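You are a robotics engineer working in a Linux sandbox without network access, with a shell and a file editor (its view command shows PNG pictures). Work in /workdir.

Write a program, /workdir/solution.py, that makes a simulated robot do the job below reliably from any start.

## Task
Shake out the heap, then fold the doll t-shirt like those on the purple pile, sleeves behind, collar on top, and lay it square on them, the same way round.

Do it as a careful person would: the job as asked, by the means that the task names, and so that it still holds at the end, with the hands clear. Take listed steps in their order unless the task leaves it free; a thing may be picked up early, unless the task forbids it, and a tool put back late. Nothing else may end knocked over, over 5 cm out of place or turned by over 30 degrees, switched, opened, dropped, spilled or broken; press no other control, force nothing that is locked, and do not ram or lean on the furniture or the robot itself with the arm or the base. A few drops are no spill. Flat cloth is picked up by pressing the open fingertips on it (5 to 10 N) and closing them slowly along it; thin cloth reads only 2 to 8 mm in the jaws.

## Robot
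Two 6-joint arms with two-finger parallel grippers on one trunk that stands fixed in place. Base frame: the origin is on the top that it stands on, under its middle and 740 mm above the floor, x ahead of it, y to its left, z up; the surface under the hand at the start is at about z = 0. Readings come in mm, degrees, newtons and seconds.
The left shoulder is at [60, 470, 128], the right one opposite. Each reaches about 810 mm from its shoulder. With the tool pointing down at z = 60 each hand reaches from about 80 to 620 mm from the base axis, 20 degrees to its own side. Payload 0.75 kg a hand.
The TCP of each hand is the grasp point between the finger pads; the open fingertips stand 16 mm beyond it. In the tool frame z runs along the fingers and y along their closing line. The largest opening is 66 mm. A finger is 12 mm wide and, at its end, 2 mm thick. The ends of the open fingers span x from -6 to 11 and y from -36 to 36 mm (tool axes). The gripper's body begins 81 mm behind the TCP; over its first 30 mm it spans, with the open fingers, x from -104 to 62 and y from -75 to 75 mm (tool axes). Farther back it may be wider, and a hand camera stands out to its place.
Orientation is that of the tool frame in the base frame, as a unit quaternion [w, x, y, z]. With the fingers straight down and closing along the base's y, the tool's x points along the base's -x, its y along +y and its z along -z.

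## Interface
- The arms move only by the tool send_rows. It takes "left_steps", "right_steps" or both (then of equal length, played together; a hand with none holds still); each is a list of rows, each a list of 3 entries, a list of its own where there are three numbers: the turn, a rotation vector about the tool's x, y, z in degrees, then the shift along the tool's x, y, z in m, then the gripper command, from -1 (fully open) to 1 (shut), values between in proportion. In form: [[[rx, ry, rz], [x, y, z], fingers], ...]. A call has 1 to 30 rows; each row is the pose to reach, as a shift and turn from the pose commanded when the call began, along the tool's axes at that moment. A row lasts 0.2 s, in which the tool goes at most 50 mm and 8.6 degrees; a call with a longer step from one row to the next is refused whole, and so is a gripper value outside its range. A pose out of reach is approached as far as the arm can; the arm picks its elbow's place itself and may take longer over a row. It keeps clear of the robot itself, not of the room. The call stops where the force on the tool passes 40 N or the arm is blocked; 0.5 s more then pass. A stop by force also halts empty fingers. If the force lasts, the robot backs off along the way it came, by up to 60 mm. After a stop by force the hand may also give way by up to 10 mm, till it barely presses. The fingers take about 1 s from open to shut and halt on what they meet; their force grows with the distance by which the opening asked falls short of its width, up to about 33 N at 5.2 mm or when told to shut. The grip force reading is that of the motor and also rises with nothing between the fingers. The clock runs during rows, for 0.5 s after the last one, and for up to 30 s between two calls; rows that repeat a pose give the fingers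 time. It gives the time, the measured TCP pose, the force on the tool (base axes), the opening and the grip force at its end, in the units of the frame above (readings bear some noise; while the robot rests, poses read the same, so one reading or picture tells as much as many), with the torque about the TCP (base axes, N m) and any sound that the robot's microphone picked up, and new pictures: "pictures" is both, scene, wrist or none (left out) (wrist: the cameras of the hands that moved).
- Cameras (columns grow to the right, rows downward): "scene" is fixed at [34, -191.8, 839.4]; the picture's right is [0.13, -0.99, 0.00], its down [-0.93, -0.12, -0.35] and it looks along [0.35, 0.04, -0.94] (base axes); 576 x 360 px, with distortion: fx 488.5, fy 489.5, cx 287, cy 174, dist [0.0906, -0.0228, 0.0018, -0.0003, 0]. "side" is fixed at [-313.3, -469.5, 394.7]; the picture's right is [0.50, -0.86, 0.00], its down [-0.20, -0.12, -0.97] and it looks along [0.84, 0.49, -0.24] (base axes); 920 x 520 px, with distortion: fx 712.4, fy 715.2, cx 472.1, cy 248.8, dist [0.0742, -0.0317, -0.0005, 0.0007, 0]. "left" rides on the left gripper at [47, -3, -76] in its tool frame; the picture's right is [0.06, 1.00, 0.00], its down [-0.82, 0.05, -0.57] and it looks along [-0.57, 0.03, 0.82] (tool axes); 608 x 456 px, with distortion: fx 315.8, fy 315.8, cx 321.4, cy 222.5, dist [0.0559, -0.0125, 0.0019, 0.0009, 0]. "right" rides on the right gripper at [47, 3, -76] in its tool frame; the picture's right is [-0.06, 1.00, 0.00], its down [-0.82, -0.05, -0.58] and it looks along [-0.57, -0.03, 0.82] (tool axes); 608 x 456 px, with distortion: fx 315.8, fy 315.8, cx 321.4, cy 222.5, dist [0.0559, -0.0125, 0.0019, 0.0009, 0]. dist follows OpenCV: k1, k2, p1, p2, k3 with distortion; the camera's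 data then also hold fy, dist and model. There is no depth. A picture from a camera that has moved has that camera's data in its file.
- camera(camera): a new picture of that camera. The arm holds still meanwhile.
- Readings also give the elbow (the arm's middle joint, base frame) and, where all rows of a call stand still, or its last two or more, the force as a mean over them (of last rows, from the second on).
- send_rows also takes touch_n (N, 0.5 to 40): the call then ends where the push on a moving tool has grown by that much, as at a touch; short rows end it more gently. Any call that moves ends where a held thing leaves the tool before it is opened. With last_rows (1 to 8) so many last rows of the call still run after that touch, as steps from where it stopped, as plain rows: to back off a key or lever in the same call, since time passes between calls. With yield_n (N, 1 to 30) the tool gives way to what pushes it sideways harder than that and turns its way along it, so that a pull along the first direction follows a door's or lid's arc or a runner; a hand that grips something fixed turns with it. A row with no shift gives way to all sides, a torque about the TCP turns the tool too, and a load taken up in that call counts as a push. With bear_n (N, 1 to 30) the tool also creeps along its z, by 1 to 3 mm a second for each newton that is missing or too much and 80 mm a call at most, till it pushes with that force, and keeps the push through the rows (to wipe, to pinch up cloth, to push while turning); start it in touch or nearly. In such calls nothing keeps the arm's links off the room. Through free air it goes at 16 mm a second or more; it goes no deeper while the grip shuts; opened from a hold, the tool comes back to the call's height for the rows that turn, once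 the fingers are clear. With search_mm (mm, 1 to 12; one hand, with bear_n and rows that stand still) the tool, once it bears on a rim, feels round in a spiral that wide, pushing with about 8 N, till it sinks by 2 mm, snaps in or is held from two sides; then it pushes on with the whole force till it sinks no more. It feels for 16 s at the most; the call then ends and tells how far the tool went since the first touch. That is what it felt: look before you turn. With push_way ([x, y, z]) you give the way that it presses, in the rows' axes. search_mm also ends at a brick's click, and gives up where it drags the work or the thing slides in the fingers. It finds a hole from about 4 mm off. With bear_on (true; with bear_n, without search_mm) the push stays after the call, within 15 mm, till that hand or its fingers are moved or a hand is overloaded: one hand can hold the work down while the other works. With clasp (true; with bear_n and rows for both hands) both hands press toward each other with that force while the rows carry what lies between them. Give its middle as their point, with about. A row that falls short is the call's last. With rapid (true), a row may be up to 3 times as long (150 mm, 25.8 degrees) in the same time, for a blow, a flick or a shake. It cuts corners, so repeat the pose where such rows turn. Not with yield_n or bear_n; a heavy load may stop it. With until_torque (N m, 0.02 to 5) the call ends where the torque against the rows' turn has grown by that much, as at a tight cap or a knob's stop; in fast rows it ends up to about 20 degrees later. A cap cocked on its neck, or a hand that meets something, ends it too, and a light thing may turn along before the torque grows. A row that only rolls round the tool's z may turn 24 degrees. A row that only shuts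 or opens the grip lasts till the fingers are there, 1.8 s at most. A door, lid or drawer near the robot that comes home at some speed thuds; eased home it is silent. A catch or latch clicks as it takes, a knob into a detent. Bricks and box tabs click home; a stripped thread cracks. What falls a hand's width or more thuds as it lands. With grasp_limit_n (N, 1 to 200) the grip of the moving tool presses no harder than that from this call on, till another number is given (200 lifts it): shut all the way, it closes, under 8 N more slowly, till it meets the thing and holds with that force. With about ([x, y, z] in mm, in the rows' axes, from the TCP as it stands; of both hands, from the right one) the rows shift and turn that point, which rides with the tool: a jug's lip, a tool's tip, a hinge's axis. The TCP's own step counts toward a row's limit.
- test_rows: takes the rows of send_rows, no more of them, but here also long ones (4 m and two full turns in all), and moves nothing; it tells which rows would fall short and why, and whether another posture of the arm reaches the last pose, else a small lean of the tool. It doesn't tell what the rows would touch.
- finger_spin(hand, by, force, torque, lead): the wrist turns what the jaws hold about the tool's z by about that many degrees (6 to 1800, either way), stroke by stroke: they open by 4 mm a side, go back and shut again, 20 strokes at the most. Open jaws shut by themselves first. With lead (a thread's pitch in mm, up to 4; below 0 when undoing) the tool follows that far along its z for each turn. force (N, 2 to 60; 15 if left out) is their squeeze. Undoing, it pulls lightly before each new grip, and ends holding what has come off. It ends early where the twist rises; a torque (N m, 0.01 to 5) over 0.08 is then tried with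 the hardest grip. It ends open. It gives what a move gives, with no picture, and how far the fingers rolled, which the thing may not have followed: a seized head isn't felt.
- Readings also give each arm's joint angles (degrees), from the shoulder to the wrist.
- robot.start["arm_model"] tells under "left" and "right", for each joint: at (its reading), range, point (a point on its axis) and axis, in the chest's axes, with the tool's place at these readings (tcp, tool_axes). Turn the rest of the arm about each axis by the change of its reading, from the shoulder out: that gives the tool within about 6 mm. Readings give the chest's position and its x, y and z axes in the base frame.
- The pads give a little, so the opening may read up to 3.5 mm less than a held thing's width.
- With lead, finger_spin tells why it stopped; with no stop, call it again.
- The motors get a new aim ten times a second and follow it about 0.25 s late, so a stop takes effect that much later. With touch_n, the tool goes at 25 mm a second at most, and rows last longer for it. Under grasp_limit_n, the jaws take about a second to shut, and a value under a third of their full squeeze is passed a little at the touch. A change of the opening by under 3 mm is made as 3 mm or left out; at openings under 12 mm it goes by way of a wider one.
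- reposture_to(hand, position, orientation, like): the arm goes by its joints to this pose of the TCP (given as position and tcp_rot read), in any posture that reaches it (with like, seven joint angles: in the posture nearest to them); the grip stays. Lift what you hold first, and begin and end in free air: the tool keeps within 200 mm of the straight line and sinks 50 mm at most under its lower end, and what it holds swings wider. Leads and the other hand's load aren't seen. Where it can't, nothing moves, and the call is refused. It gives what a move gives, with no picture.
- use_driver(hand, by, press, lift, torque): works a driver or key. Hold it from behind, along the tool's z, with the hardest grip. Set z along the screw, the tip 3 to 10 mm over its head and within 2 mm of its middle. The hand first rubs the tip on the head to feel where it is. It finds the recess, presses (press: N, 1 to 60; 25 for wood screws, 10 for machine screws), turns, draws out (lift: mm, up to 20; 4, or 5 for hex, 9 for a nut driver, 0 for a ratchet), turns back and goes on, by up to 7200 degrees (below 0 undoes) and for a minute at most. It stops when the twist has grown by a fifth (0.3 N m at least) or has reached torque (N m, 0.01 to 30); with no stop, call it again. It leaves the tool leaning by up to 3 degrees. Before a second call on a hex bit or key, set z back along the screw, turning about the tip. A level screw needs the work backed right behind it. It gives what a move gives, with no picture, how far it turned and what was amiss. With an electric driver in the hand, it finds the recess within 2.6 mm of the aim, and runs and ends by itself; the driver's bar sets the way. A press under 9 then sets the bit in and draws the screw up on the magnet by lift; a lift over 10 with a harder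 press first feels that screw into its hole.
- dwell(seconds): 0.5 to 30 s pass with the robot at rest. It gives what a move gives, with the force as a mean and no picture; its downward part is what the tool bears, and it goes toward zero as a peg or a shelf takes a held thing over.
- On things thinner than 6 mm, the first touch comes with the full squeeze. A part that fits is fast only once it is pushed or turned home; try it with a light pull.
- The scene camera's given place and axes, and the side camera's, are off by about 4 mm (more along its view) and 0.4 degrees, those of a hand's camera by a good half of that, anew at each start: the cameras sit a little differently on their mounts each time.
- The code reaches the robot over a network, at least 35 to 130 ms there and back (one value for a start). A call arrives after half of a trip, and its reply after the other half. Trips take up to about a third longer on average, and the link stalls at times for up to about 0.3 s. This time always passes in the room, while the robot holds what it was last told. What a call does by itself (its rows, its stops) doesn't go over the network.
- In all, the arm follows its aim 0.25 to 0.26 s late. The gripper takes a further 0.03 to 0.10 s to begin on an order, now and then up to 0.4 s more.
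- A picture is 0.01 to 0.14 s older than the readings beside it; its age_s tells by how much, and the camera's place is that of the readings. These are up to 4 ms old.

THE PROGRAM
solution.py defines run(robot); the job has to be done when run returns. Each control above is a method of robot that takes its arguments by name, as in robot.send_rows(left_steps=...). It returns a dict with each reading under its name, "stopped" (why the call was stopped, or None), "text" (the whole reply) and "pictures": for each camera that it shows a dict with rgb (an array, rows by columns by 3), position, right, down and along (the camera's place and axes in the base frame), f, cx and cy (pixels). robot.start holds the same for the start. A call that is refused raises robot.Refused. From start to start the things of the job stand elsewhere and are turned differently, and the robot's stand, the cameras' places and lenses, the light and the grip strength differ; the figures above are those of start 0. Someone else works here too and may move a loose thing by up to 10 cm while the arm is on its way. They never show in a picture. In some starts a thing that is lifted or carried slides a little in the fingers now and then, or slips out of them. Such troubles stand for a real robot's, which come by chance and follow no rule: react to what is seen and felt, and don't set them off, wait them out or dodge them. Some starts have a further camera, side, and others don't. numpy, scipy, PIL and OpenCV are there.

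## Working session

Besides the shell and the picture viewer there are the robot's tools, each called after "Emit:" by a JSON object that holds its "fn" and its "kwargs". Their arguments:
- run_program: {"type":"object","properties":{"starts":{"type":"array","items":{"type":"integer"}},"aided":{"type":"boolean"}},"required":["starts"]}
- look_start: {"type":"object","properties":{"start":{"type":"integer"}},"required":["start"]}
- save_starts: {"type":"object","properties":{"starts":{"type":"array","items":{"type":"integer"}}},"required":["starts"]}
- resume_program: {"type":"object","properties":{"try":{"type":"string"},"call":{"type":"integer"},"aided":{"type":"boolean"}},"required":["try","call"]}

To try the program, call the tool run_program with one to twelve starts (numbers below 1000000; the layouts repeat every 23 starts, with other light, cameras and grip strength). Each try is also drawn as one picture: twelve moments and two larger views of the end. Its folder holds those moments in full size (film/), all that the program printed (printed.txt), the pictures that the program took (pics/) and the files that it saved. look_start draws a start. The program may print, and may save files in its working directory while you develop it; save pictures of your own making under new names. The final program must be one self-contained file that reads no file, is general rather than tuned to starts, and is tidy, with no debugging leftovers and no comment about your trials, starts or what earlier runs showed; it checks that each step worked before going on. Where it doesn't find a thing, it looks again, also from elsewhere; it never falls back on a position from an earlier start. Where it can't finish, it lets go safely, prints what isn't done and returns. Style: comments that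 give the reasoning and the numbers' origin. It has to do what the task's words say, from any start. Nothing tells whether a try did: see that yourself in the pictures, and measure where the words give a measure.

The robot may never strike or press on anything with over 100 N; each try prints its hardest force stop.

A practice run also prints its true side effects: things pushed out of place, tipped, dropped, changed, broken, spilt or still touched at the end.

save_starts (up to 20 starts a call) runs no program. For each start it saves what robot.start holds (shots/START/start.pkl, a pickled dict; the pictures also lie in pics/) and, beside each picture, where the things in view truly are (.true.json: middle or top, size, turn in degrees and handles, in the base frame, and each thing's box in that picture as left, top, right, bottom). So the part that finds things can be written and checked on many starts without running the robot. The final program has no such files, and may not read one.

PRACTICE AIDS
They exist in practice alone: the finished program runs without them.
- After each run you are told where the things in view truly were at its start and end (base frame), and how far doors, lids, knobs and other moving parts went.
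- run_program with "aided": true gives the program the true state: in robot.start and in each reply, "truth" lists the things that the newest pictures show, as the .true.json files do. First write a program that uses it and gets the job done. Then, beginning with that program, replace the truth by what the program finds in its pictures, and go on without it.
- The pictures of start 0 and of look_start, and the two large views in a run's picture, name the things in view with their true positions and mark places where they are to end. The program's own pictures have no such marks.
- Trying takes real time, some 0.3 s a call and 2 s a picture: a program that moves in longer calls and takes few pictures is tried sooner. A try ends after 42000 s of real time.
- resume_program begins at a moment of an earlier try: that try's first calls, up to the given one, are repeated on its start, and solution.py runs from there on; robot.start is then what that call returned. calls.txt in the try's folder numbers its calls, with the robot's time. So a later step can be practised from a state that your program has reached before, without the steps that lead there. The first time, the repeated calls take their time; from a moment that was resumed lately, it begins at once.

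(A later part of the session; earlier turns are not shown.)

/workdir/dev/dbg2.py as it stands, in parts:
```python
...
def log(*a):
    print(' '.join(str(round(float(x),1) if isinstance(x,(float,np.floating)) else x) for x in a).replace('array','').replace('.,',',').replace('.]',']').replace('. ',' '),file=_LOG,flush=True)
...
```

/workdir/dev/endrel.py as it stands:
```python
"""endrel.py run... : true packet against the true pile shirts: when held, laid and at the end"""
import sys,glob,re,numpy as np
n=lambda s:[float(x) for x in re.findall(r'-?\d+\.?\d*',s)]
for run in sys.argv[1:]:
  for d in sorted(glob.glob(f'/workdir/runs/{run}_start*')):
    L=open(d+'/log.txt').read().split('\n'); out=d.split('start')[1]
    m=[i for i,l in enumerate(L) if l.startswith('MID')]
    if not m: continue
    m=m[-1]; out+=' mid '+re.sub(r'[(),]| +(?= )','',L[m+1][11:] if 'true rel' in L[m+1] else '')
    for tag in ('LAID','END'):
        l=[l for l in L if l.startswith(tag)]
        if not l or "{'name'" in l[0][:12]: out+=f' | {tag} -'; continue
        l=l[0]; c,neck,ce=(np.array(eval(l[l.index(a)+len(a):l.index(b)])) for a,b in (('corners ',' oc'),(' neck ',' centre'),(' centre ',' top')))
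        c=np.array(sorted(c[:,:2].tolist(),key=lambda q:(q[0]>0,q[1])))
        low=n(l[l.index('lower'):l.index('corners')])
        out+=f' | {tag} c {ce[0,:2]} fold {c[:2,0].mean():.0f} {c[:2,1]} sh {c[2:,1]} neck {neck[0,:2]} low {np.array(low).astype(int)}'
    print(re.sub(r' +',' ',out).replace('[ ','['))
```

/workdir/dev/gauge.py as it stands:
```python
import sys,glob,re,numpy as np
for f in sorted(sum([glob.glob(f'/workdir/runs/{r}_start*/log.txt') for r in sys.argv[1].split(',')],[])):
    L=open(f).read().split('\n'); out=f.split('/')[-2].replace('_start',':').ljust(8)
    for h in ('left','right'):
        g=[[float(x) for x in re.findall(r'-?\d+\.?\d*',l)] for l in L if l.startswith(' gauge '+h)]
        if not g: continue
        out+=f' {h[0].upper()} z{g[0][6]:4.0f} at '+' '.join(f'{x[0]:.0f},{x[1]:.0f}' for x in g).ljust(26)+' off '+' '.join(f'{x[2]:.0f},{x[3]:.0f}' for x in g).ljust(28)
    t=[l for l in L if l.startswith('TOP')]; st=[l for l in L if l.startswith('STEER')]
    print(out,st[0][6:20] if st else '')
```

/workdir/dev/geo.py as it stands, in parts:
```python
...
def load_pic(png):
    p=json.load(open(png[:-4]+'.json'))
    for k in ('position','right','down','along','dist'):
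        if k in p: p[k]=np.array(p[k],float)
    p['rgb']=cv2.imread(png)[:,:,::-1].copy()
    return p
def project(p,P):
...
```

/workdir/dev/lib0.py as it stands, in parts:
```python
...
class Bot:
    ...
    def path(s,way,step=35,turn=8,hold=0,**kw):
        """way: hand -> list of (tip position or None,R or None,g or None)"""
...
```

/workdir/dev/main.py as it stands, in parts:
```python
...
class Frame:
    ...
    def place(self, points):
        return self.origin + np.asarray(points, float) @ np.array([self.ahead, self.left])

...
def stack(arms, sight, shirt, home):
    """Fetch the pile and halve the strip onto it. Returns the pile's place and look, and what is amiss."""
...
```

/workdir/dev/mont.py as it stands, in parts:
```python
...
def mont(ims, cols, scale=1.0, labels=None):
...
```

Emit:
{"fn": "run_program", "kwargs": {"starts": [252,241,134,159,153,15,228,205,222,255,256,240], "aided": true}}

```text
start 252: the program ran to its end; ended at 460 s after 257 calls; force stops 0; side effects: none; picture: runs/046_start252/film.png
truly, at the start (base frame, mm): purple doll t-shirt middle [342.0, -105.0, 21.0], its own corners (two of the hem, then the upper outer ends) [[256.0, -156.0, 2.0], [309.0, -160.0, 21.0], [400.0, -213.0, 3.0], [342.0, -5.0, 1.0]], the middle of its top edge [412.0, -164.0, 8.0], 26% lying open; scrap tray middle [235.0, 200.0, 11.0], turned -86.0 degrees; folded doll t-shirt middle [307.0, -406.0, 30.0], turned -66.0 degrees; folded doll t-shirt middle [313.0, -394.0, 10.0], turned -69.0 degrees
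truly, at the end (base frame, mm): purple doll t-shirt middle [316.0, -432.0, 41.0], its own corners (two of the hem, then the upper outer ends) [[386.0, -359.0, 46.0], [378.0, -478.0, 9.0], [349.0, -439.0, 45.0], [354.0, -458.0, 53.0]], the middle of its top edge [404.0, -443.0, 27.0], 30% lying open; scrap tray middle [235.0, 200.0, 11.0], turned -86.0 degrees; leaflet middle [589.0, 335.0, 133.0], turned -90.0 degrees; folded doll t-shirt middle [304.0, -391.0, 30.0], turned -83.0 degrees; folded doll t-shirt middle [333.0, -383.0, 10.0], turned -80.0 degrees
Not done: the collar is off the middle; the shirt overhangs the pile

start 241: the program ran to its end; ended at 307 s after 178 calls; force stops 0; side effects: doll pile was pushed out of place; picture: runs/046_start241/film.png
truly, at the start (base frame, mm): purple doll t-shirt middle [390.0, -195.0, 21.0], its own corners (two of the hem, then the upper outer ends) [[303.0, -243.0, 2.0], [355.0, -250.0, 21.0], [445.0, -305.0, 3.0], [393.0, -95.0, 1.0]], the middle of its top edge [459.0, -256.0, 8.0], 26% lying open; blue eye middle [364.0, 353.0, 64.0], turned -90.0 degrees; eye clamp middle [351.0, 335.0, 58.0], turned -90.0 degrees; blue eye middle [364.0, 317.0, 64.0], turned -90.0 degrees; folded doll t-shirt middle [390.0, -464.0, 30.0], turned -111.0 degrees; folded doll t-shirt middle [398.0, -469.0, 10.0], turned -114.0 degrees; leaflet middle [639.0, 335.0, 133.0], turned -90.0 degrees; scrap tray middle [285.0, 200.0, 11.0], turned -86.0 degrees
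truly, at the end (base frame, mm): purple doll t-shirt middle [286.0, -180.0, 51.0], its own corners (two of the hem, then the upper outer ends) [[321.0, -113.0, 50.0], [361.0, -164.0, 50.0], [292.0, -144.0, 48.0], [337.0, -173.0, 55.0]], the middle of its top edge [354.0, -121.0, 42.0], 30% lying open; blue eye middle [364.0, 353.0, 64.0], turned -90.0 degrees; blue eye middle [364.0, 317.0, 64.0], turned -90.0 degrees; scrap tray middle [285.0, 200.0, 11.0], turned -86.0 degrees; folded doll t-shirt middle [287.0, -176.0, 30.0], turned -51.0 degrees; leaflet middle [639.0, 335.0, 133.0], turned -90.0 degrees; folded doll t-shirt middle [287.0, -182.0, 10.0], turned -51.0 degrees
Not done: the shirt is not laid square on the pile, as the pile is not to be seen; the pile is not back in its place, as the pile is not to be seen

start 134: the program ran to its end; ended at 266 s after 125 calls; force stops 0; side effects: none; picture: runs/046_start134/film.png
truly, at the start (base frame, mm): purple doll t-shirt middle [358.0, -210.0, 21.0], its own corners (two of the hem, then the upper outer ends) [[308.0, -297.0, 2.0], [356.0, -275.0, 21.0], [462.0, -276.0, 3.0], [309.0, -123.0, 1.0]], the middle of its top edge [448.0, -227.0, 8.0], 27% lying open; blue eye middle [314.0, 353.0, 64.0], turned -90.0 degrees; blue eye middle [314.0, 317.0, 64.0], turned -90.0 degrees; leaflet middle [589.0, 335.0, 133.0], turned -90.0 degrees; scrap tray middle [235.0, 200.0, 11.0], turned -86.0 degrees; folded doll t-shirt middle [444.0, -480.0, 30.0], turned -62.0 degrees; folded doll t-shirt middle [449.0, -470.0, 10.0], turned -65.0 degrees
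truly, at the end (base frame, mm): purple doll t-shirt middle [441.0, -476.0, 51.0], its own corners (two of the hem, then the upper outer ends) [[495.0, -411.0, 46.0], [519.0, -495.0, 48.0], [479.0, -438.0, 46.0], [491.0, -487.0, 52.0]], the middle of its top edge [520.0, -421.0, 42.0], 30% lying open; blue eye middle [314.0, 353.0, 64.0], turned -90.0 degrees; blue eye middle [314.0, 317.0, 64.0], turned -90.0 degrees; scrap tray middle [235.0, 200.0, 11.0], turned -86.0 degrees; leaflet middle [589.0, 335.0, 133.0], turned -90.0 degrees; folded doll t-shirt middle [446.0, -462.0, 30.0], turned -67.0 degrees; folded doll t-shirt middle [446.0, -459.0, 10.0], turned -67.0 degrees
The shirt lies folded on the pile.

start 159: the program ran to its end; ended at 293 s after 156 calls; force stops 0; side effects: none; picture: runs/046_start159/film.png
truly, at the start (base frame, mm): purple doll t-shirt middle [416.0, -178.0, 21.0], its own corners (two of the hem, then the upper outer ends) [[342.0, -246.0, 2.0], [394.0, -240.0, 21.0], [494.0, -273.0, 3.0], [395.0, -81.0, 1.0]], the middle of its top edge [496.0, -222.0, 8.0], 27% lying open; scrap tray middle [285.0, 200.0, 11.0], turned -86.0 degrees; folded doll t-shirt middle [393.0, -377.0, 30.0], turned -109.0 degrees; blue eye middle [364.0, 317.0, 64.0], turned -90.0 degrees; folded doll t-shirt middle [401.0, -383.0, 10.0], turned -112.0 degrees; eye clamp middle [351.0, 335.0, 58.0], turned -90.0 degrees; blue eye middle [364.0, 353.0, 64.0], turned -90.0 degrees
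truly, at the end (base frame, mm): purple doll t-shirt middle [371.0, -376.0, 52.0], its own corners (two of the hem, then the upper outer ends) [[444.0, -336.0, 46.0], [421.0, -410.0, 48.0], [405.0, -419.0, 50.0], [411.0, -412.0, 59.0]], the middle of its top edge [463.0, -409.0, 40.0], 32% lying open; blue eye middle [364.0, 353.0, 64.0], turned -90.0 degrees; eye clamp middle [351.0, 335.0, 58.0], turned -90.0 degrees; blue eye middle [364.0, 317.0, 64.0], turned -90.0 degrees; scrap tray middle [285.0, 200.0, 11.0], turned -86.0 degrees; folded doll t-shirt middle [379.0, -372.0, 30.0], turned -107.0 degrees; folded doll t-shirt middle [380.0, -383.0, 10.0], turned -106.0 degrees
The shirt lies folded on the pile.

start 153: the program ran to its end; ended at 244 s after 132 calls; force stops 0; side effects: none; picture: runs/046_start153/film.png
truly, at the start (base frame, mm): purple doll t-shirt middle [316.0, -135.0, 21.0], its own corners (two of the hem, then the upper outer ends) [[288.0, -232.0, 2.0], [329.0, -199.0, 21.0], [432.0, -175.0, 3.0], [247.0, -63.0, 1.0]], the middle of its top edge [407.0, -130.0, 8.0], 27% lying open; folded doll t-shirt middle [336.0, -401.0, 30.0], turned -83.0 degrees; folded doll t-shirt middle [346.0, -393.0, 10.0], turned -86.0 degrees; scrap tray middle [235.0, 200.0, 11.0], turned -86.0 degrees; blue eye middle [314.0, 317.0, 64.0], turned -90.0 degrees; blue eye middle [314.0, 353.0, 64.0], turned -90.0 degrees
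truly, at the end (base frame, mm): purple doll t-shirt middle [326.0, -401.0, 53.0], its own corners (two of the hem, then the upper outer ends) [[400.0, -382.0, 48.0], [397.0, -420.0, 49.0], [364.0, -364.0, 49.0], [357.0, -414.0, 51.0]], the middle of its top edge [415.0, -394.0, 44.0], 27% lying open; blue eye middle [314.0, 353.0, 64.0], turned -90.0 degrees; blue eye middle [314.0, 317.0, 64.0], turned -90.0 degrees; scrap tray middle [235.0, 200.0, 11.0], turned -86.0 degrees; leaflet middle [589.0, 335.0, 133.0], turned -90.0 degrees; folded doll t-shirt middle [331.0, -398.0, 30.0], turned -86.0 degrees; folded doll t-shirt middle [332.0, -398.0, 10.0], turned -86.0 degrees
The shirt lies folded on the pile.

start 15: the program ran to its end; ended at 275 s after 155 calls; force stops 0; side effects: none; picture: runs/046_start15/film.png
truly, at the start (base frame, mm): purple doll t-shirt middle [316.0, -135.0, 21.0], its own corners (two of the hem, then the upper outer ends) [[288.0, -232.0, 2.0], [329.0, -199.0, 21.0], [432.0, -175.0, 3.0], [247.0, -63.0, 1.0]], the middle of its top edge [407.0, -131.0, 8.0], 27% lying open; folded doll t-shirt middle [336.0, -401.0, 30.0], turned -84.0 degrees; scrap tray middle [235.0, 200.0, 11.0], turned -86.0 degrees; folded doll t-shirt middle [346.0, -393.0, 10.0], turned -86.0 degrees; blue eye middle [314.0, 317.0, 64.0], turned -90.0 degrees; eye clamp middle [301.0, 335.0, 58.0], turned -90.0 degrees; blue eye middle [314.0, 353.0, 64.0], turned -90.0 degrees
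truly, at the end (base frame, mm): purple doll t-shirt middle [321.0, -382.0, 53.0], its own corners (two of the hem, then the upper outer ends) [[399.0, -354.0, 47.0], [388.0, -421.0, 45.0], [346.0, -329.0, 50.0], [353.0, -414.0, 53.0]], the middle of its top edge [415.0, -386.0, 42.0], 28% lying open; blue eye middle [314.0, 353.0, 64.0], turned -90.0 degrees; eye clamp middle [301.0, 335.0, 58.0], turned -90.0 degrees; blue eye middle [314.0, 317.0, 64.0], turned -90.0 degrees; scrap tray middle [235.0, 200.0, 11.0], turned -86.0 degrees; leaflet middle [589.0, 335.0, 133.0], turned -90.0 degrees; folded doll t-shirt middle [334.0, -383.0, 30.0], turned -85.0 degrees; folded doll t-shirt middle [334.0, -382.0, 10.0], turned -85.0 degrees
The shirt lies folded on the pile.

start 228: the program ran to its end; ended at 254 s after 136 calls; force stops 0; side effects: none; picture: runs/046_start228/film.png
truly, at the start (base frame, mm): purple doll t-shirt middle [416.0, -178.0, 21.0], its own corners (two of the hem, then the upper outer ends) [[341.0, -246.0, 2.0], [394.0, -240.0, 21.0], [494.0, -273.0, 3.0], [395.0, -81.0, 1.0]], the middle of its top edge [496.0, -222.0, 8.0], 27% lying open; folded doll t-shirt middle [393.0, -378.0, 30.0], turned -109.0 degrees; folded doll t-shirt middle [401.0, -383.0, 10.0], turned -112.0 degrees; scrap tray middle [285.0, 200.0, 11.0], turned -86.0 degrees; blue eye middle [364.0, 317.0, 64.0], turned -90.0 degrees; leaflet middle [639.0, 335.0, 133.0], turned -90.0 degrees
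truly, at the end (base frame, mm): purple doll t-shirt middle [378.0, -373.0, 52.0], its own corners (two of the hem, then the upper outer ends) [[458.0, -334.0, 46.0], [432.0, -396.0, 49.0], [437.0, -365.0, 47.0], [393.0, -416.0, 53.0]], the middle of its top edge [469.0, -412.0, 41.0], 30% lying open; blue eye middle [364.0, 317.0, 64.0], turned -90.0 degrees; scrap tray middle [285.0, 200.0, 11.0], turned -86.0 degrees; leaflet middle [639.0, 335.0, 133.0], turned -90.0 degrees; folded doll t-shirt middle [385.0, -375.0, 30.0], turned -111.0 degrees; folded doll t-shirt middle [382.0, -384.0, 10.0], turned -110.0 degrees
The shirt lies folded on the pile.

start 205: the program ran to its end; ended at 279 s after 143 calls; force stops 0; side effects: none; picture: runs/046_start205/film.png
truly, at the start (base frame, mm): purple doll t-shirt middle [416.0, -178.0, 21.0], its own corners (two of the hem, then the upper outer ends) [[341.0, -246.0, 2.0], [394.0, -240.0, 21.0], [494.0, -273.0, 3.0], [395.0, -81.0, 1.0]], the middle of its top edge [496.0, -222.0, 8.0], 27% lying open; scrap tray middle [285.0, 200.0, 11.0], turned -86.0 degrees; folded doll t-shirt middle [393.0, -378.0, 30.0], turned -109.0 degrees; folded doll t-shirt middle [401.0, -383.0, 10.0], turned -112.0 degrees
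truly, at the end (base frame, mm): purple doll t-shirt middle [394.0, -362.0, 52.0], its own corners (two of the hem, then the upper outer ends) [[479.0, -327.0, 45.0], [435.0, -412.0, 50.0], [440.0, -405.0, 50.0], [416.0, -411.0, 54.0]], the middle of its top edge [487.0, -392.0, 43.0], 33% lying open; scrap tray middle [285.0, 200.0, 11.0], turned -86.0 degrees; leaflet middle [639.0, 335.0, 133.0], turned -90.0 degrees; folded doll t-shirt middle [404.0, -365.0, 30.0], turned -111.0 degrees; folded doll t-shirt middle [400.0, -370.0, 10.0], turned -110.0 degrees
The shirt lies folded on the pile.

start 222: the program ran to its end; ended at 228 s after 118 calls; force stops 0; side effects: none; picture: runs/046_start222/film.png
truly, at the start (base frame, mm): purple doll t-shirt middle [316.0, -135.0, 21.0], its own corners (two of the hem, then the upper outer ends) [[288.0, -232.0, 2.0], [329.0, -199.0, 21.0], [432.0, -175.0, 3.0], [247.0, -63.0, 1.0]], the middle of its top edge [407.0, -130.0, 8.0], 27% lying open; folded doll t-shirt middle [336.0, -401.0, 30.0], turned -83.0 degrees; blue eye middle [314.0, 353.0, 64.0], turned -90.0 degrees; folded doll t-shirt middle [346.0, -393.0, 10.0], turned -86.0 degrees; blue eye middle [314.0, 317.0, 64.0], turned -90.0 degrees; leaflet middle [589.0, 335.0, 133.0], turned -90.0 degrees; scrap tray middle [235.0, 200.0, 11.0], turned -86.0 degrees
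truly, at the end (base frame, mm): purple doll t-shirt middle [324.0, -401.0, 53.0], its own corners (two of the hem, then the upper outer ends) [[392.0, -385.0, 51.0], [390.0, -430.0, 49.0], [339.0, -418.0, 65.0], [349.0, -388.0, 49.0]], the middle of its top edge [418.0, -399.0, 43.0], 28% lying open; blue eye middle [314.0, 353.0, 64.0], turned -90.0 degrees; blue eye middle [314.0, 317.0, 64.0], turned -90.0 degrees; scrap tray middle [235.0, 200.0, 11.0], turned -86.0 degrees; leaflet middle [589.0, 335.0, 133.0], turned -90.0 degrees; folded doll t-shirt middle [337.0, -394.0, 30.0], turned -84.0 degrees; folded doll t-shirt middle [338.0, -392.0, 10.0], turned -84.0 degrees
The shirt lies folded on the pile.

start 255: the program ran to its end; ended at 239 s after 126 calls; force stops 0; side effects: none; picture: runs/046_start255/film.png
truly, at the start (base frame, mm): purple doll t-shirt middle [373.0, -123.0, 21.0], its own corners (two of the hem, then the upper outer ends) [[324.0, -210.0, 2.0], [371.0, -188.0, 21.0], [477.0, -189.0, 3.0], [323.0, -36.0, 1.0]], the middle of its top edge [463.0, -140.0, 8.0], 27% lying open; folded doll t-shirt middle [263.0, -432.0, 30.0], turned -84.0 degrees; scrap tray middle [235.0, 200.0, 11.0], turned -86.0 degrees; folded doll t-shirt middle [273.0, -425.0, 10.0], turned -86.0 degrees; blue eye middle [314.0, 317.0, 64.0], turned -90.0 degrees; blue eye middle [314.0, 353.0, 64.0], turned -90.0 degrees
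truly, at the end (base frame, mm): purple doll t-shirt middle [271.0, -431.0, 52.0], its own corners (two of the hem, then the upper outer ends) [[336.0, -394.0, 49.0], [335.0, -496.0, 51.0], [303.0, -404.0, 48.0], [310.0, -449.0, 50.0]], the middle of its top edge [365.0, -418.0, 42.0], 31% lying open; blue eye middle [314.0, 353.0, 64.0], turned -90.0 degrees; blue eye middle [314.0, 317.0, 64.0], turned -90.0 degrees; scrap tray middle [235.0, 200.0, 11.0], turned -86.0 degrees; leaflet middle [589.0, 335.0, 133.0], turned -90.0 degrees; folded doll t-shirt middle [289.0, -431.0, 30.0], turned -84.0 degrees; folded doll t-shirt middle [289.0, -421.0, 10.0], turned -83.0 degrees
The shirt lies folded on the pile.

start 256: the program ran to its end; ended at 266 s after 134 calls; force stops 0; side effects: none; picture: runs/046_start256/film.png
truly, at the start (base frame, mm): purple doll t-shirt middle [383.0, -135.0, 21.0], its own corners (two of the hem, then the upper outer ends) [[299.0, -189.0, 2.0], [351.0, -192.0, 21.0], [444.0, -242.0, 3.0], [380.0, -35.0, 1.0]], the middle of its top edge [455.0, -192.0, 8.0], 27% lying open; folded doll t-shirt middle [301.0, -444.0, 30.0], turned -82.0 degrees; folded doll t-shirt middle [310.0, -436.0, 10.0], turned -85.0 degrees; scrap tray middle [235.0, 200.0, 11.0], turned -86.0 degrees
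truly, at the end (base frame, mm): purple doll t-shirt middle [298.0, -445.0, 52.0], its own corners (two of the hem, then the upper outer ends) [[373.0, -408.0, 52.0], [353.0, -497.0, 50.0], [333.0, -455.0, 45.0], [325.0, -475.0, 51.0]], the middle of its top edge [392.0, -435.0, 42.0], 30% lying open; blue eye middle [314.0, 317.0, 64.0], turned -90.0 degrees; scrap tray middle [235.0, 200.0, 11.0], turned -86.0 degrees; leaflet middle [589.0, 335.0, 133.0], turned -90.0 degrees; folded doll t-shirt middle [316.0, -440.0, 30.0], turned -86.0 degrees; folded doll t-shirt middle [317.0, -436.0, 10.0], turned -91.0 degrees
The shirt lies folded on the pile.

start 240: the program ran to its end; ended at 292 s after 153 calls; force stops 0; side effects: none; picture: runs/046_start240/film.png
truly, at the start (base frame, mm): purple doll t-shirt middle [326.0, -125.0, 21.0], its own corners (two of the hem, then the upper outer ends) [[254.0, -195.0, 2.0], [306.0, -187.0, 21.0], [407.0, -218.0, 3.0], [302.0, -28.0, 1.0]], the middle of its top edge [407.0, -166.0, 8.0], 27% lying open; blue eye middle [314.0, 353.0, 64.0], turned -90.0 degrees; blue eye middle [314.0, 317.0, 64.0], turned -90.0 degrees; leaflet middle [589.0, 335.0, 133.0], turned -90.0 degrees; folded doll t-shirt middle [377.0, -479.0, 30.0], turned -112.0 degrees; folded doll t-shirt middle [385.0, -483.0, 10.0], turned -115.0 degrees; scrap tray middle [235.0, 200.0, 11.0], turned -86.0 degrees
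truly, at the end (base frame, mm): purple doll t-shirt middle [356.0, -462.0, 55.0], its own corners (two of the hem, then the upper outer ends) [[423.0, -477.0, 45.0], [418.0, -506.0, 49.0], [394.0, -440.0, 45.0], [374.0, -485.0, 61.0]], the middle of its top edge [439.0, -504.0, 46.0], 27% lying open; blue eye middle [314.0, 353.0, 64.0], turned -90.0 degrees; blue eye middle [314.0, 317.0, 64.0], turned -90.0 degrees; scrap tray middle [235.0, 200.0, 11.0], turned -86.0 degrees; leaflet middle [589.0, 335.0, 133.0], turned -90.0 degrees; folded doll t-shirt middle [383.0, -462.0, 30.0], turned -116.0 degrees; folded doll t-shirt middle [382.0, -477.0, 10.0], turned -116.0 degrees
The shirt lies folded on the pile.
```

```bash
cd /workdir; python3 dev/gauge.py 046; python3 dev/endrel.py 046; python3 dev/topu.py 046 134,159,153,15,228,205,222,255,256,240,252 0.8 4 last; echo; sed -n '/^MID/,$p' runs/046_start241/log.txt | cut -c1-150;  echo; grep -vE '^(  e |   tilt| down|  at|LOOK|LAID|HELD|END)' runs/046_start252/log.txt | cut -c1-150
```

```text
046:134  L z  13 at 2,42                       off 0,-8                         R z   8 at -3,-49                     off -6,-6                        [102   0  -1] 
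046:15   L z  17 at -11,40 8,39 5,42           off 13,-4 5,0 5,1                R z   6 at -16,-34 0,-46 -1,-51 -3,-49 off 5,18 4,15 4,17 4,17          [105 -15  -7] 
046:153  L z  16 at -5,36 4,35 3,38            off 12,3 12,7 12,9               R z   7 at -1,-47                     off 13,9                         [110   2   1] 
046:159  L z  17 at -6,28 5,33 2,36            off 3,11 1,15 3,17               R z   9 at -5,-46                     off 1,-1                         [101 -26  -6] 
046:205  L z  16 at 3,35 6,35 5,38             off -1,8 -2,12 -3,12             R z   8 at -3,-48                     off -3,3                         [105   0   0] 
046:222  L z  16 at 6,35                       off -7,8                         R z   6 at -2,-46                     off -1,9                         [101  -7  -8] 
046:228  L z  17 at -2,34 6,34 2,37            off 1,6 -1,11 -1,14              R z   9 at -1,-47                     off -2,3                         [102 -26  -5] 
046:240  L z   5 at 26,44 1,34 6,36            off -25,-1 -21,4 -22,6           R z  13 at -1,-45                     off -7,1                         [ 94 -13  -1] 
046:241  L z   7 at -2,42 6,39 4,43            off 10,7 8,10 8,12               R z  12 at -0,-50 -6,-55              off 16,-1 16,1                   [96  2 -1] 3.7
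134 mid [[-12 -5 -4] [1 -7 0]] | LAID - | END c [-10 -11] fold -86 [-80 57] sh [-93 82] neck [84 9] low [1 3 0]
15 mid [[2 -3 0] [5 -5 0]] | LAID - | END c [-13 2] fold -82 [-59 74] sh [-76 73] neck [80 -10] low [0 1 0]
153 mid [[4 3 0] [13 -1 1]] | LAID - | END c [-5 -3] fold -82 [-64 66] sh [-83 72] neck [84 -2] low [1 0 0]
159 mid [[-8 2 -1] [2 -0 1]] | LAID - | END c [-6 -6] fold -80 [-73 71] sh [-92 79] neck [91 -11] low [4 -10 1]
205 mid [[-2 -0 1] [4 -2 1]] | LAID - | END c [-10 -1] fold -86 [-73 71] sh [-100 78] neck [87 5] low [-2 -6 1]
222 mid [[-3 3 0] [5 1 -1]] | LAID - | END c [-14 -6] fold -89 [-64 66] sh [-82 67] neck [80 -13] low [1 2 0]
228 mid [[-0 3 1] [6 3 1]] | LAID - | END c [-7 -1] fold -79 [-70 68] sh [-84 71] neck [92 -4] low [0 -9 1]
240 mid [[-8 4 1] [-2 -4 -1]] | LAID - | END c [-24 -12] fold -91 [-79 65] sh [-84 67] neck [69 -13] low [6 -14 0]
241 mid [[-3 -3 -3] [6 -3 -1]] | LAID - | END -
252 mid [[-9 1 -0] [2 -0 2]] | LAID - | END c [7 -42] fold -68 [-100 50] sh [-130 25] neck [93 -64] low [30 4 3]
255 mid [[2 -1 2] [10 -1 1]] | LAID - | END c [-18 2] fold -99 [-76 70] sh [-65 83] neck [77 5] low [1 10 1]
256 mid [[-3 9 -0] [7 8 -2]] | LAID - | END c [-18 -4] fold -98 [-71 71] sh [-83 74] neck [76 0] low [1 4 -5]

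MID 0.0
  true rel [([-3, -3, -3]), ([ 6, -3, -1])]
STEER [96  2 -1] 3.7 -0.5
HELD pile [ 257 -207] 28.0 lower [([8, 0, 2])] corners [[-40, 80, 63], [-38, -80, 68], [97, -78, 59], [89, 87, 46]] oc [[79, 30, 50], [80, -32, 50], [
  at [(([4, 0, 0]), 7.8), (([ 2, -1, -1]), 7.6)]
 force [ 1 16  1] [ 87  52   0  45 -25  60  35]
dragged t=266.0 | l [ 179 -184   57] e=[  8   6 -11] w=7.8 | r [ 234 -290   61] e=[-3  7 -5] w=7.6
 roll [6, 8] ends [([-67,  46]), ([-80, -62])]
TOP [80 -4 -2] 2.8 [-77 -87] [77 84] in [ 258 -203] 30.9
LAID {'name': 'purple doll t-shirt', 'centre': [254.0, -210.0, 51.0], 'corners': [[153.0, -184.0, 57.0], [218.0, -308.0, 62.0], [362.0, -238.0, 66.0],
OVER -4.1
SLID 0.0
 down [2 4 2]
  e [-0  0  4] 7.1
   tilt 10.0 flip 0.0
PILE [ 213 -228] 33.9 6.1 0.6
PILE [ 281 -157] 36.9 7.4 1.0
  true rel [([ -7, -19,   2]), ([-10, -24,   2])]
PILE
PILE
PILE
HALT the pile is not to be seen
PILE [ 214 -240] 38.0 5.8 0.6
PILE
PILE
PILE
HALT the pile is not to be seen

PILE [ 309 -400] 23.0 4.5 1.0
  true rel [([-4, -4,  1]), ([ 6,  4, -2])]
 grasp [('left', ([326, -20]), -49, ([ 10, -11])), ('right', ([ 404, -190]), -19, ([ 0, -0]))]
 offset left [-0  2] 96.7
 offset right [ 2 -8] 94.3
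pinch t=24.1 | l [330 -18   3] e=[ 5 -5  7] w=4.6 | r [ 407 -196    1] e=[2 5 7] w=4.3
shaken t=34.9 | l [322 125 368] e=[  2  -2 -12] w=4.6 | r [ 322 -210  377] e=[ 2  7 -3] w=4.1
laid t=41.0 | l [153  54  10] e=[ 2  2 -2] w=4.3 | r [490 -34   8] e=[-1  5 -4] w=4.1
 fill [434 -96] [ -4 -10] 1.0
lying [369  82] 75.0 1.6 | [ 300 -105] 75.0 1.7 | 69.7 199.9
slid t=62.8 | l [363  50   8] e=[ 4 -6  7] w=62.3 | r [ 259 -222    6] e=[ 6 10  7] w=62.1
 fill [425  46] [4 8] 1.0
lying [373  76] 69.7 1.6 | [ 250 -252] 72.7 2.2 | 69.4 350.2
 grasp [('left', ([427,  11]), -111, ([-4, -9])), ('right', ([ 324, -259]), 69, ([2, 5]))]
 offset left [-0 -0] 100.0
 offset right [ 2 -8] 99.9
pinch t=86.1 | l [428   6   3] e=[-1 -9  7] w=2.9 | r [ 326 -266    2] e=[3 3 7] w=3.2
 from [-43 -76] [-331  -72]
tucked t=92.3 | l [433   4  10] e=[-5 -6 -7] w=2.9 | r [ 330 -275   19] e=[-2  0  2] w=3.2
 fill [429  39] [6 6] 1.0
lying [386  63] 75.4 1.8 | [ 271 -266] 70.4 2.6 | 70.8 349.0
 grasp [('left', ([301,  47]), -109, ([-2, -5])), ('right', ([ 214, -227]), 71, ([2, 5]))]
 offset left [-4  6] 99.9
 offset right [ 4 -6] 99.1
pinch t=120.2 | l [299  48   3] e=[ 2 -8  7] w=3.5 | r [ 219 -233    3] e=[3 3 7] w=4.1
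 from [-47  73] [-331   66]
tucked t=125.9 | l [294  48  19] e=[ 2 -9  2] w=3.5 | r [ 208 -237   19] e=[-2 -1  2] w=3.8
 fill [443  28] [4 4] 0.9
lying [368  63] 73.8 2.2 | [ 258 -266] 72.8 4.0 | 71.6 347.4
slid t=148.3 | l [592 -27  11] e=[-15 -15   7] w=29.6 | r [ 397 -116    2] e=[-3  2  7] w=29.9
 fill [656  12] [32 14] 0.7
lying [614   4] 28.0 1.9 | [ 334 -136] 24.0 4.5 | 26.6 312.8
slid t=171.2 | l [602 -31  10] e=[ -8 -14   7] w=29.6 | r [ 402 -115    2] e=[-2  7  7] w=29.9
 fill [656  12] [22  8] 0.6
lying [670  23] 48.0 3.0 | [ 371 -118] 18.0 4.5 | 25.3 330.1
PILE [ 310 -400] 24.0 4.6 1.0
  true rel [([-5, -4,  0]), ([ 5,  5, -3])]
  plan 512.5 [(1, 115, -17), (1, 122, 18)]
PILE [ 302 -289] 1.6 3.1 1.0
  true rel [([-3, -4, -2]), ([ 2, -9, -1])]
  off [12 -3 -5] with [ 4 -6] 0.0
  plan 384.7 [(1, 130, 25)]
PILE [ 276 -165] 21.3 3.4 1.0
  off [-3 -2 -6] with [ 4 -4] 3.0
BROUGHT 1.0 [ 8 -2 -4] 213.4
 grasp [('left', ([478, -17]), -65, ([ 15, -32])), ('right', ([493, -87]), -65, ([-11,  23]))]
 offset right [18  6] 99.1
 gauge left at [nan 46] offset [nan -2] was [-1  7] 3.5
TROUBLE the shirt is no longer where it was seen
 fill [670  23] [32 12] 0.6
lying [671 -24] 20.3 3.5 | [ 341 -167] 34.3 3.7 | 23.3 359.5
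 grasp [('left', ([473, -29]), -67, ([ 14, -32])), ('right', ([ 491, -105]), -67, ([-8, 18]))]
 offset right [24  6] 97.8
 gauge left at [-35  45] offset [39  2] was [-1  7] 4.2
 gauge right at [-14  -6] offset [ 29 -37] was [24 -4] 2.6
 gauge left at [-16  40] offset [51  2] was [39  2] 4.9
 gauge right at [  1 -39] offset [ 25 -36] was [ 29 -37] 4.3
 gauge left at [23 39] offset [29  3] was [51  2] 5.4
 gauge right at [ -5 -47] offset [ 26 -36] was [ 25 -36] 4.4
 gauge left at [ 7 37] offset [29  5] was [29  3] 5.7
pinch t=277.9 | l [499 -21   5] e=[-4 -5  7] w=3.8 | r [ 539 -130    4] e=[4 8 7] w=7.0
 band -64.1 64.1 grips [ 7 37] [ -5 -47] mid 34.3 z 5.7 4.5 closed [([ 1, 32]), ([ -2, -43])]
MID -6.8
  true rel [([-9,  1, -0]), ([ 2, -0,  2])]
STEER [114 -27 -11] 4.7 6.8
 force [-0 15  1] [ 82  38   0  72 -29  42  37]
dragged t=288.1 | l [ 216 -136   53] e=[ 3  7 -8] w=3.8 | r [ 259 -264   58] e=[ 1  8 -2] w=6.7
 roll [12, 6] ends [([-75,  43]), ([-79, -51])]
TOP [101 -41  -7] 2.2 [ -95 -116] [103  76] in [ 283 -163] 21.3
OVER -37.4
slid t=300.5 | r [ 365 -178   45] e=[10 -4  7] w=59.2
TOP [102 -27  -2] 2.6 [ -95 -110] [102  77] in [ 283 -163] 21.3
SLID 0.0
PILE [ 307 -155] 19.3 7.2 1.0
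PILE [ 298 -165] 28.3 4.4 1.0
  true rel [([ 5, 12, -5]), ([73, 12, -7])]
  plan 641.0 [(2, 97, -7), (3, 219, 3)]
PILE [ 176 -201] 27.0 8.1 1.0
PILE [ 186 -208] 21.0 5.6 0.9
  true rel [([-6, 13, -6]), ([61, 11, -8])]
  off [-23   6   0] with [ 38 -22] 0.0
  plan 482.3 [(3, 113, 11), (3, 115, -8)]
PILE [ 246 -345] 52.7 8.1 1.0
  true rel [([  7,  -2, -30]), ([ 71, -21, -33])]
PILE [ 244 -349] 51.7 7.4 1.0
  true rel [([ 11,  -0, -29]), ([ 76, -19, -32])]
PILE [ 246 -347] 32.7 5.9 0.8
  true rel [([  8,   3, -10]), ([ 74,   7, -13])]
  off [-24 -35   0] with [ 45 -20] 0.0
  plan 485.3 [(3, 115, 0), (1, 37, -8)]
PILE [ 354 -432] 41.7 8.6 1.0
  true rel [([-32,  -9, -20]), ([ 33, -11, -23])]
PILE [ 347 -445] 33.7 7.4 1.0
  true rel [([-18,  -7, -12]), ([ 47,   0, -15])]
PILE [ 348 -442] 33.7 7.3 0.9
  true rel [([-21,  -9, -12]), ([ 44,  -2, -15])]
PILE [ 280 -457] 9.7 5.9 0.4
  true rel [([ 54, -14,  12]), ([111,  19,   9])]
PILE [ 326 -466] 59.7 4.4 0.7
  true rel [([  9,  -6, -38]), ([ 71, -28, -41])]
  off [ -7 -29  27] with [ 40 -13] 0.0
  plan 692.7 [(0, 35, -2), (1, 91, -26), (3, 41, -6)]
PILE [ 383 -411] 26.1 7.2 1.0
  true rel [([-16, -11, -15]), ([12, -6, -8])]
PILE [ 364 -428] 40.1 6.7 0.9
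  true rel [([  8,  -7, -29]), ([ 35,  -8, -22])]
  off [ 17 -12 -17] with [35 -7] -4.0
  plan 451.1 [(1, 49, -11), (2, 32, -4)]
PILE [ 355 -383] -0.1 7.1 1.0
  true rel [([-12,  -7,   7]), ([23, -4, 12])]
PILE [ 338 -397] 30.9 6.9 1.0
  true rel [([  8,   3, -24]), ([ 39, -12, -19])]
  off [ -7 -10   2] with [ 31 -14] 0.0
  plan 324.0 [(2, 27, -6)]
PILE [ 329 -406] 19.0 7.1 1.0
  true rel [([-21,  -5,  -8]), ([ 13, -12,  -3])]
PILE [ 312 -421] 30.0 7.1 1.0
  true rel [([  1,   4, -19]), ([ 33,  -9, -14])]
PILE [ 311 -419] 29.0 7.0 0.9
  true rel [([  1,   1, -18]), ([ 33, -12, -13])]
PILE [ 301 -422] 8.0 4.5 0.5
  true rel [([11,  3,  3]), ([45,  3,  8])]
PILE [ 311 -422] 37.0 5.0 0.8
  true rel [([  3,   4, -26]), ([ 33, -13, -21])]
  off [ -8 -15  13] with [28 -7] -1.2
  plan 360.4 [(3, 25, -3), (1, 44, -9)]
PILE [ 346 -433] 31.2 7.8 1.0
  true rel [([-20, -13, -13]), ([ 8, -4, -9])]
PILE [ 330 -450] 45.2 7.1 0.9
  true rel [([  0,  -6, -27]), ([ 29,  -4, -23])]
PILE [ 332 -450] 45.2 6.6 0.9
  true rel [([ -1,  -5, -27]), ([ 28,  -3, -23])]
  off [ -0 -10  12] with [32 -6] -5.2
  plan 345.4 [(1, 54, -16)]
PILE [ 319 -379] 12.0 7.5 1.0
  true rel [([-17,  -8,  -5]), ([13, -6, -2])]
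PILE [ 304 -401] 17.0 7.6 1.0
  true rel [([  3,   9, -10]), ([33,  9, -7])]
PILE [ 303 -397] 16.0 7.3 0.9
  true rel [([ 3,  6, -9]), ([33,  5, -6])]
PILE
PILE [ 301 -394] 35.0 5.3 0.8
  true rel [([  5,   1, -28]), ([ 33,  -9, -25])]
  off [-1 10  6] with [27 -1] -9.2
BROUGHT 2.0 [-7  9 11] 456.9Traceback (most recent call last):
  File "/workdir/dev/gauge.py", line 7, in <module>
    out+=f' {h[0].upper()} z{g[0][6]:4.0f} at '+' '.join(f'{x[0]:.0f},{x[1]:.0f}' for x in g).ljust(26)+' off '+' '.join(f'{x[2]:.0f},{x[3]:.0f}' for x in g).ljust(28)
                             ~~~~^^^
IndexError: list index out of range
```

View /workdir/view/a.png

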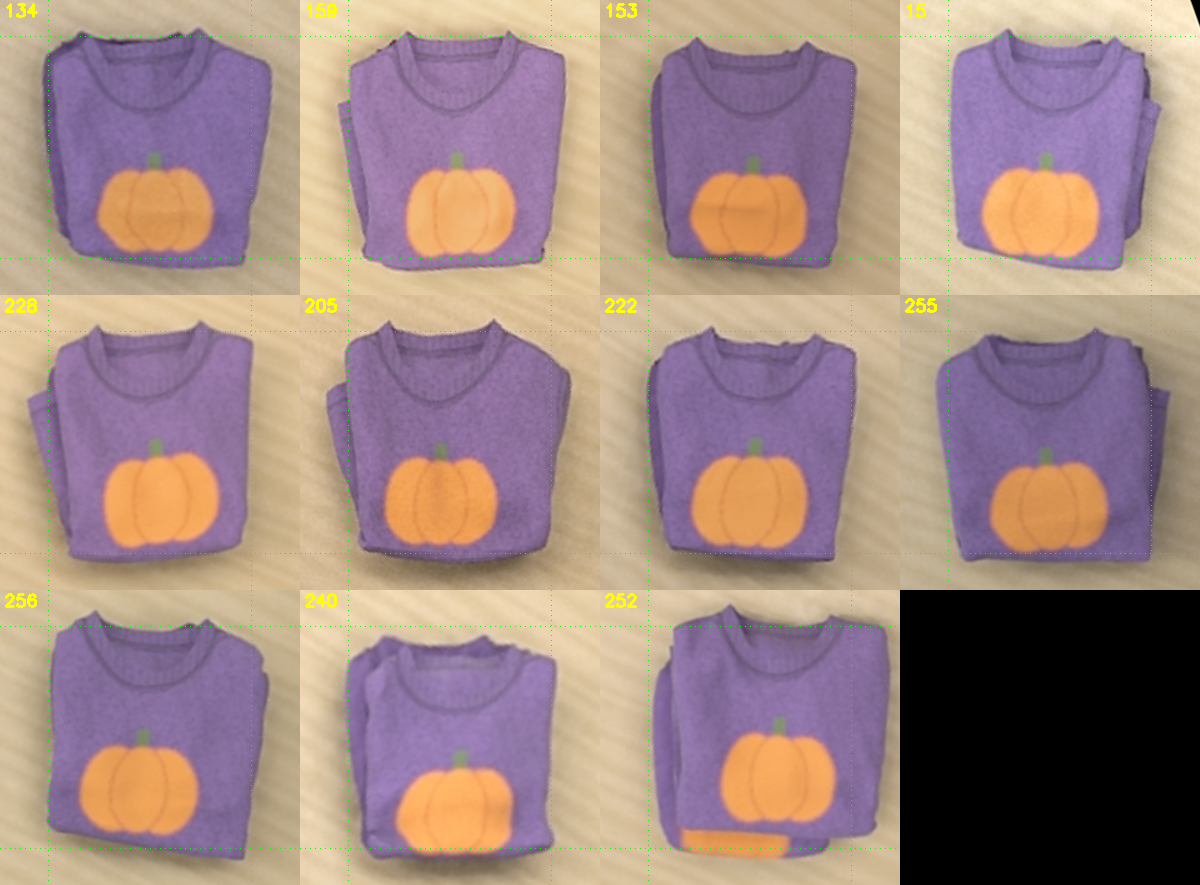

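```bash
cd /workdir; cat > dev/endv.py <<'E'
"""endv.py run starts res cols : the last scene picture in the true top pile shirt's axes (aided dev log), else the seen frame"""
import sys,glob,re
sys.path.insert(0,'/workdir/dev')
from geo import *; from mont import mont
from fake import S
num=lambda s:[float(x) for x in re.findall(r'-?\d+\.?\d*',s)]
run=sys.argv[1]; res=float(sys.argv[3]); cols=int(sys.argv[4]); ims=[];lab=[]
for s in sys.argv[2].split(','):
    d=f'/workdir/runs/{run}_start{s}'; sc=sorted(glob.glob(d+'/pics/*_scene.png')); L=open(d+'/log.txt').read().split('\n')
    p=num(([l for l in L if l.startswith('END pile')] or [l for l in L if l.startswith('PILE [')])[-1]); F=S['Frame'](p[:2],p[2])
    pic=load_pic(sc[-1]); a,b=np.meshgrid(np.arange(118,-118,-res),np.arange(120,-120,-res),indexing='ij')
    uv=project(pic,np.dstack([F.place(np.stack([a,b],-1)),np.full(a.shape,50.)])).astype(np.float32)
    im=cv2.remap(pic['rgb'],uv[...,0],uv[...,1],cv2.INTER_CUBIC)[:,:,::-1]; im=(255*(im/255.)**.7).astype(np.uint8).copy()
    for y in (-81,81): im[::5,int((120-y)/res)]=(0,255,0)
    for x in (-89,89): im[int((118-x)/res),::5]=(0,255,0)
    ims.append(im); lab.append(s)
cv2.imwrite('/workdir/view/a.png',mont(ims,cols,1,lab))
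E
python3 dev/endv.py 046 159,153,228,205,222,255,256,240 0.8 4
```

```text
(no output)
```

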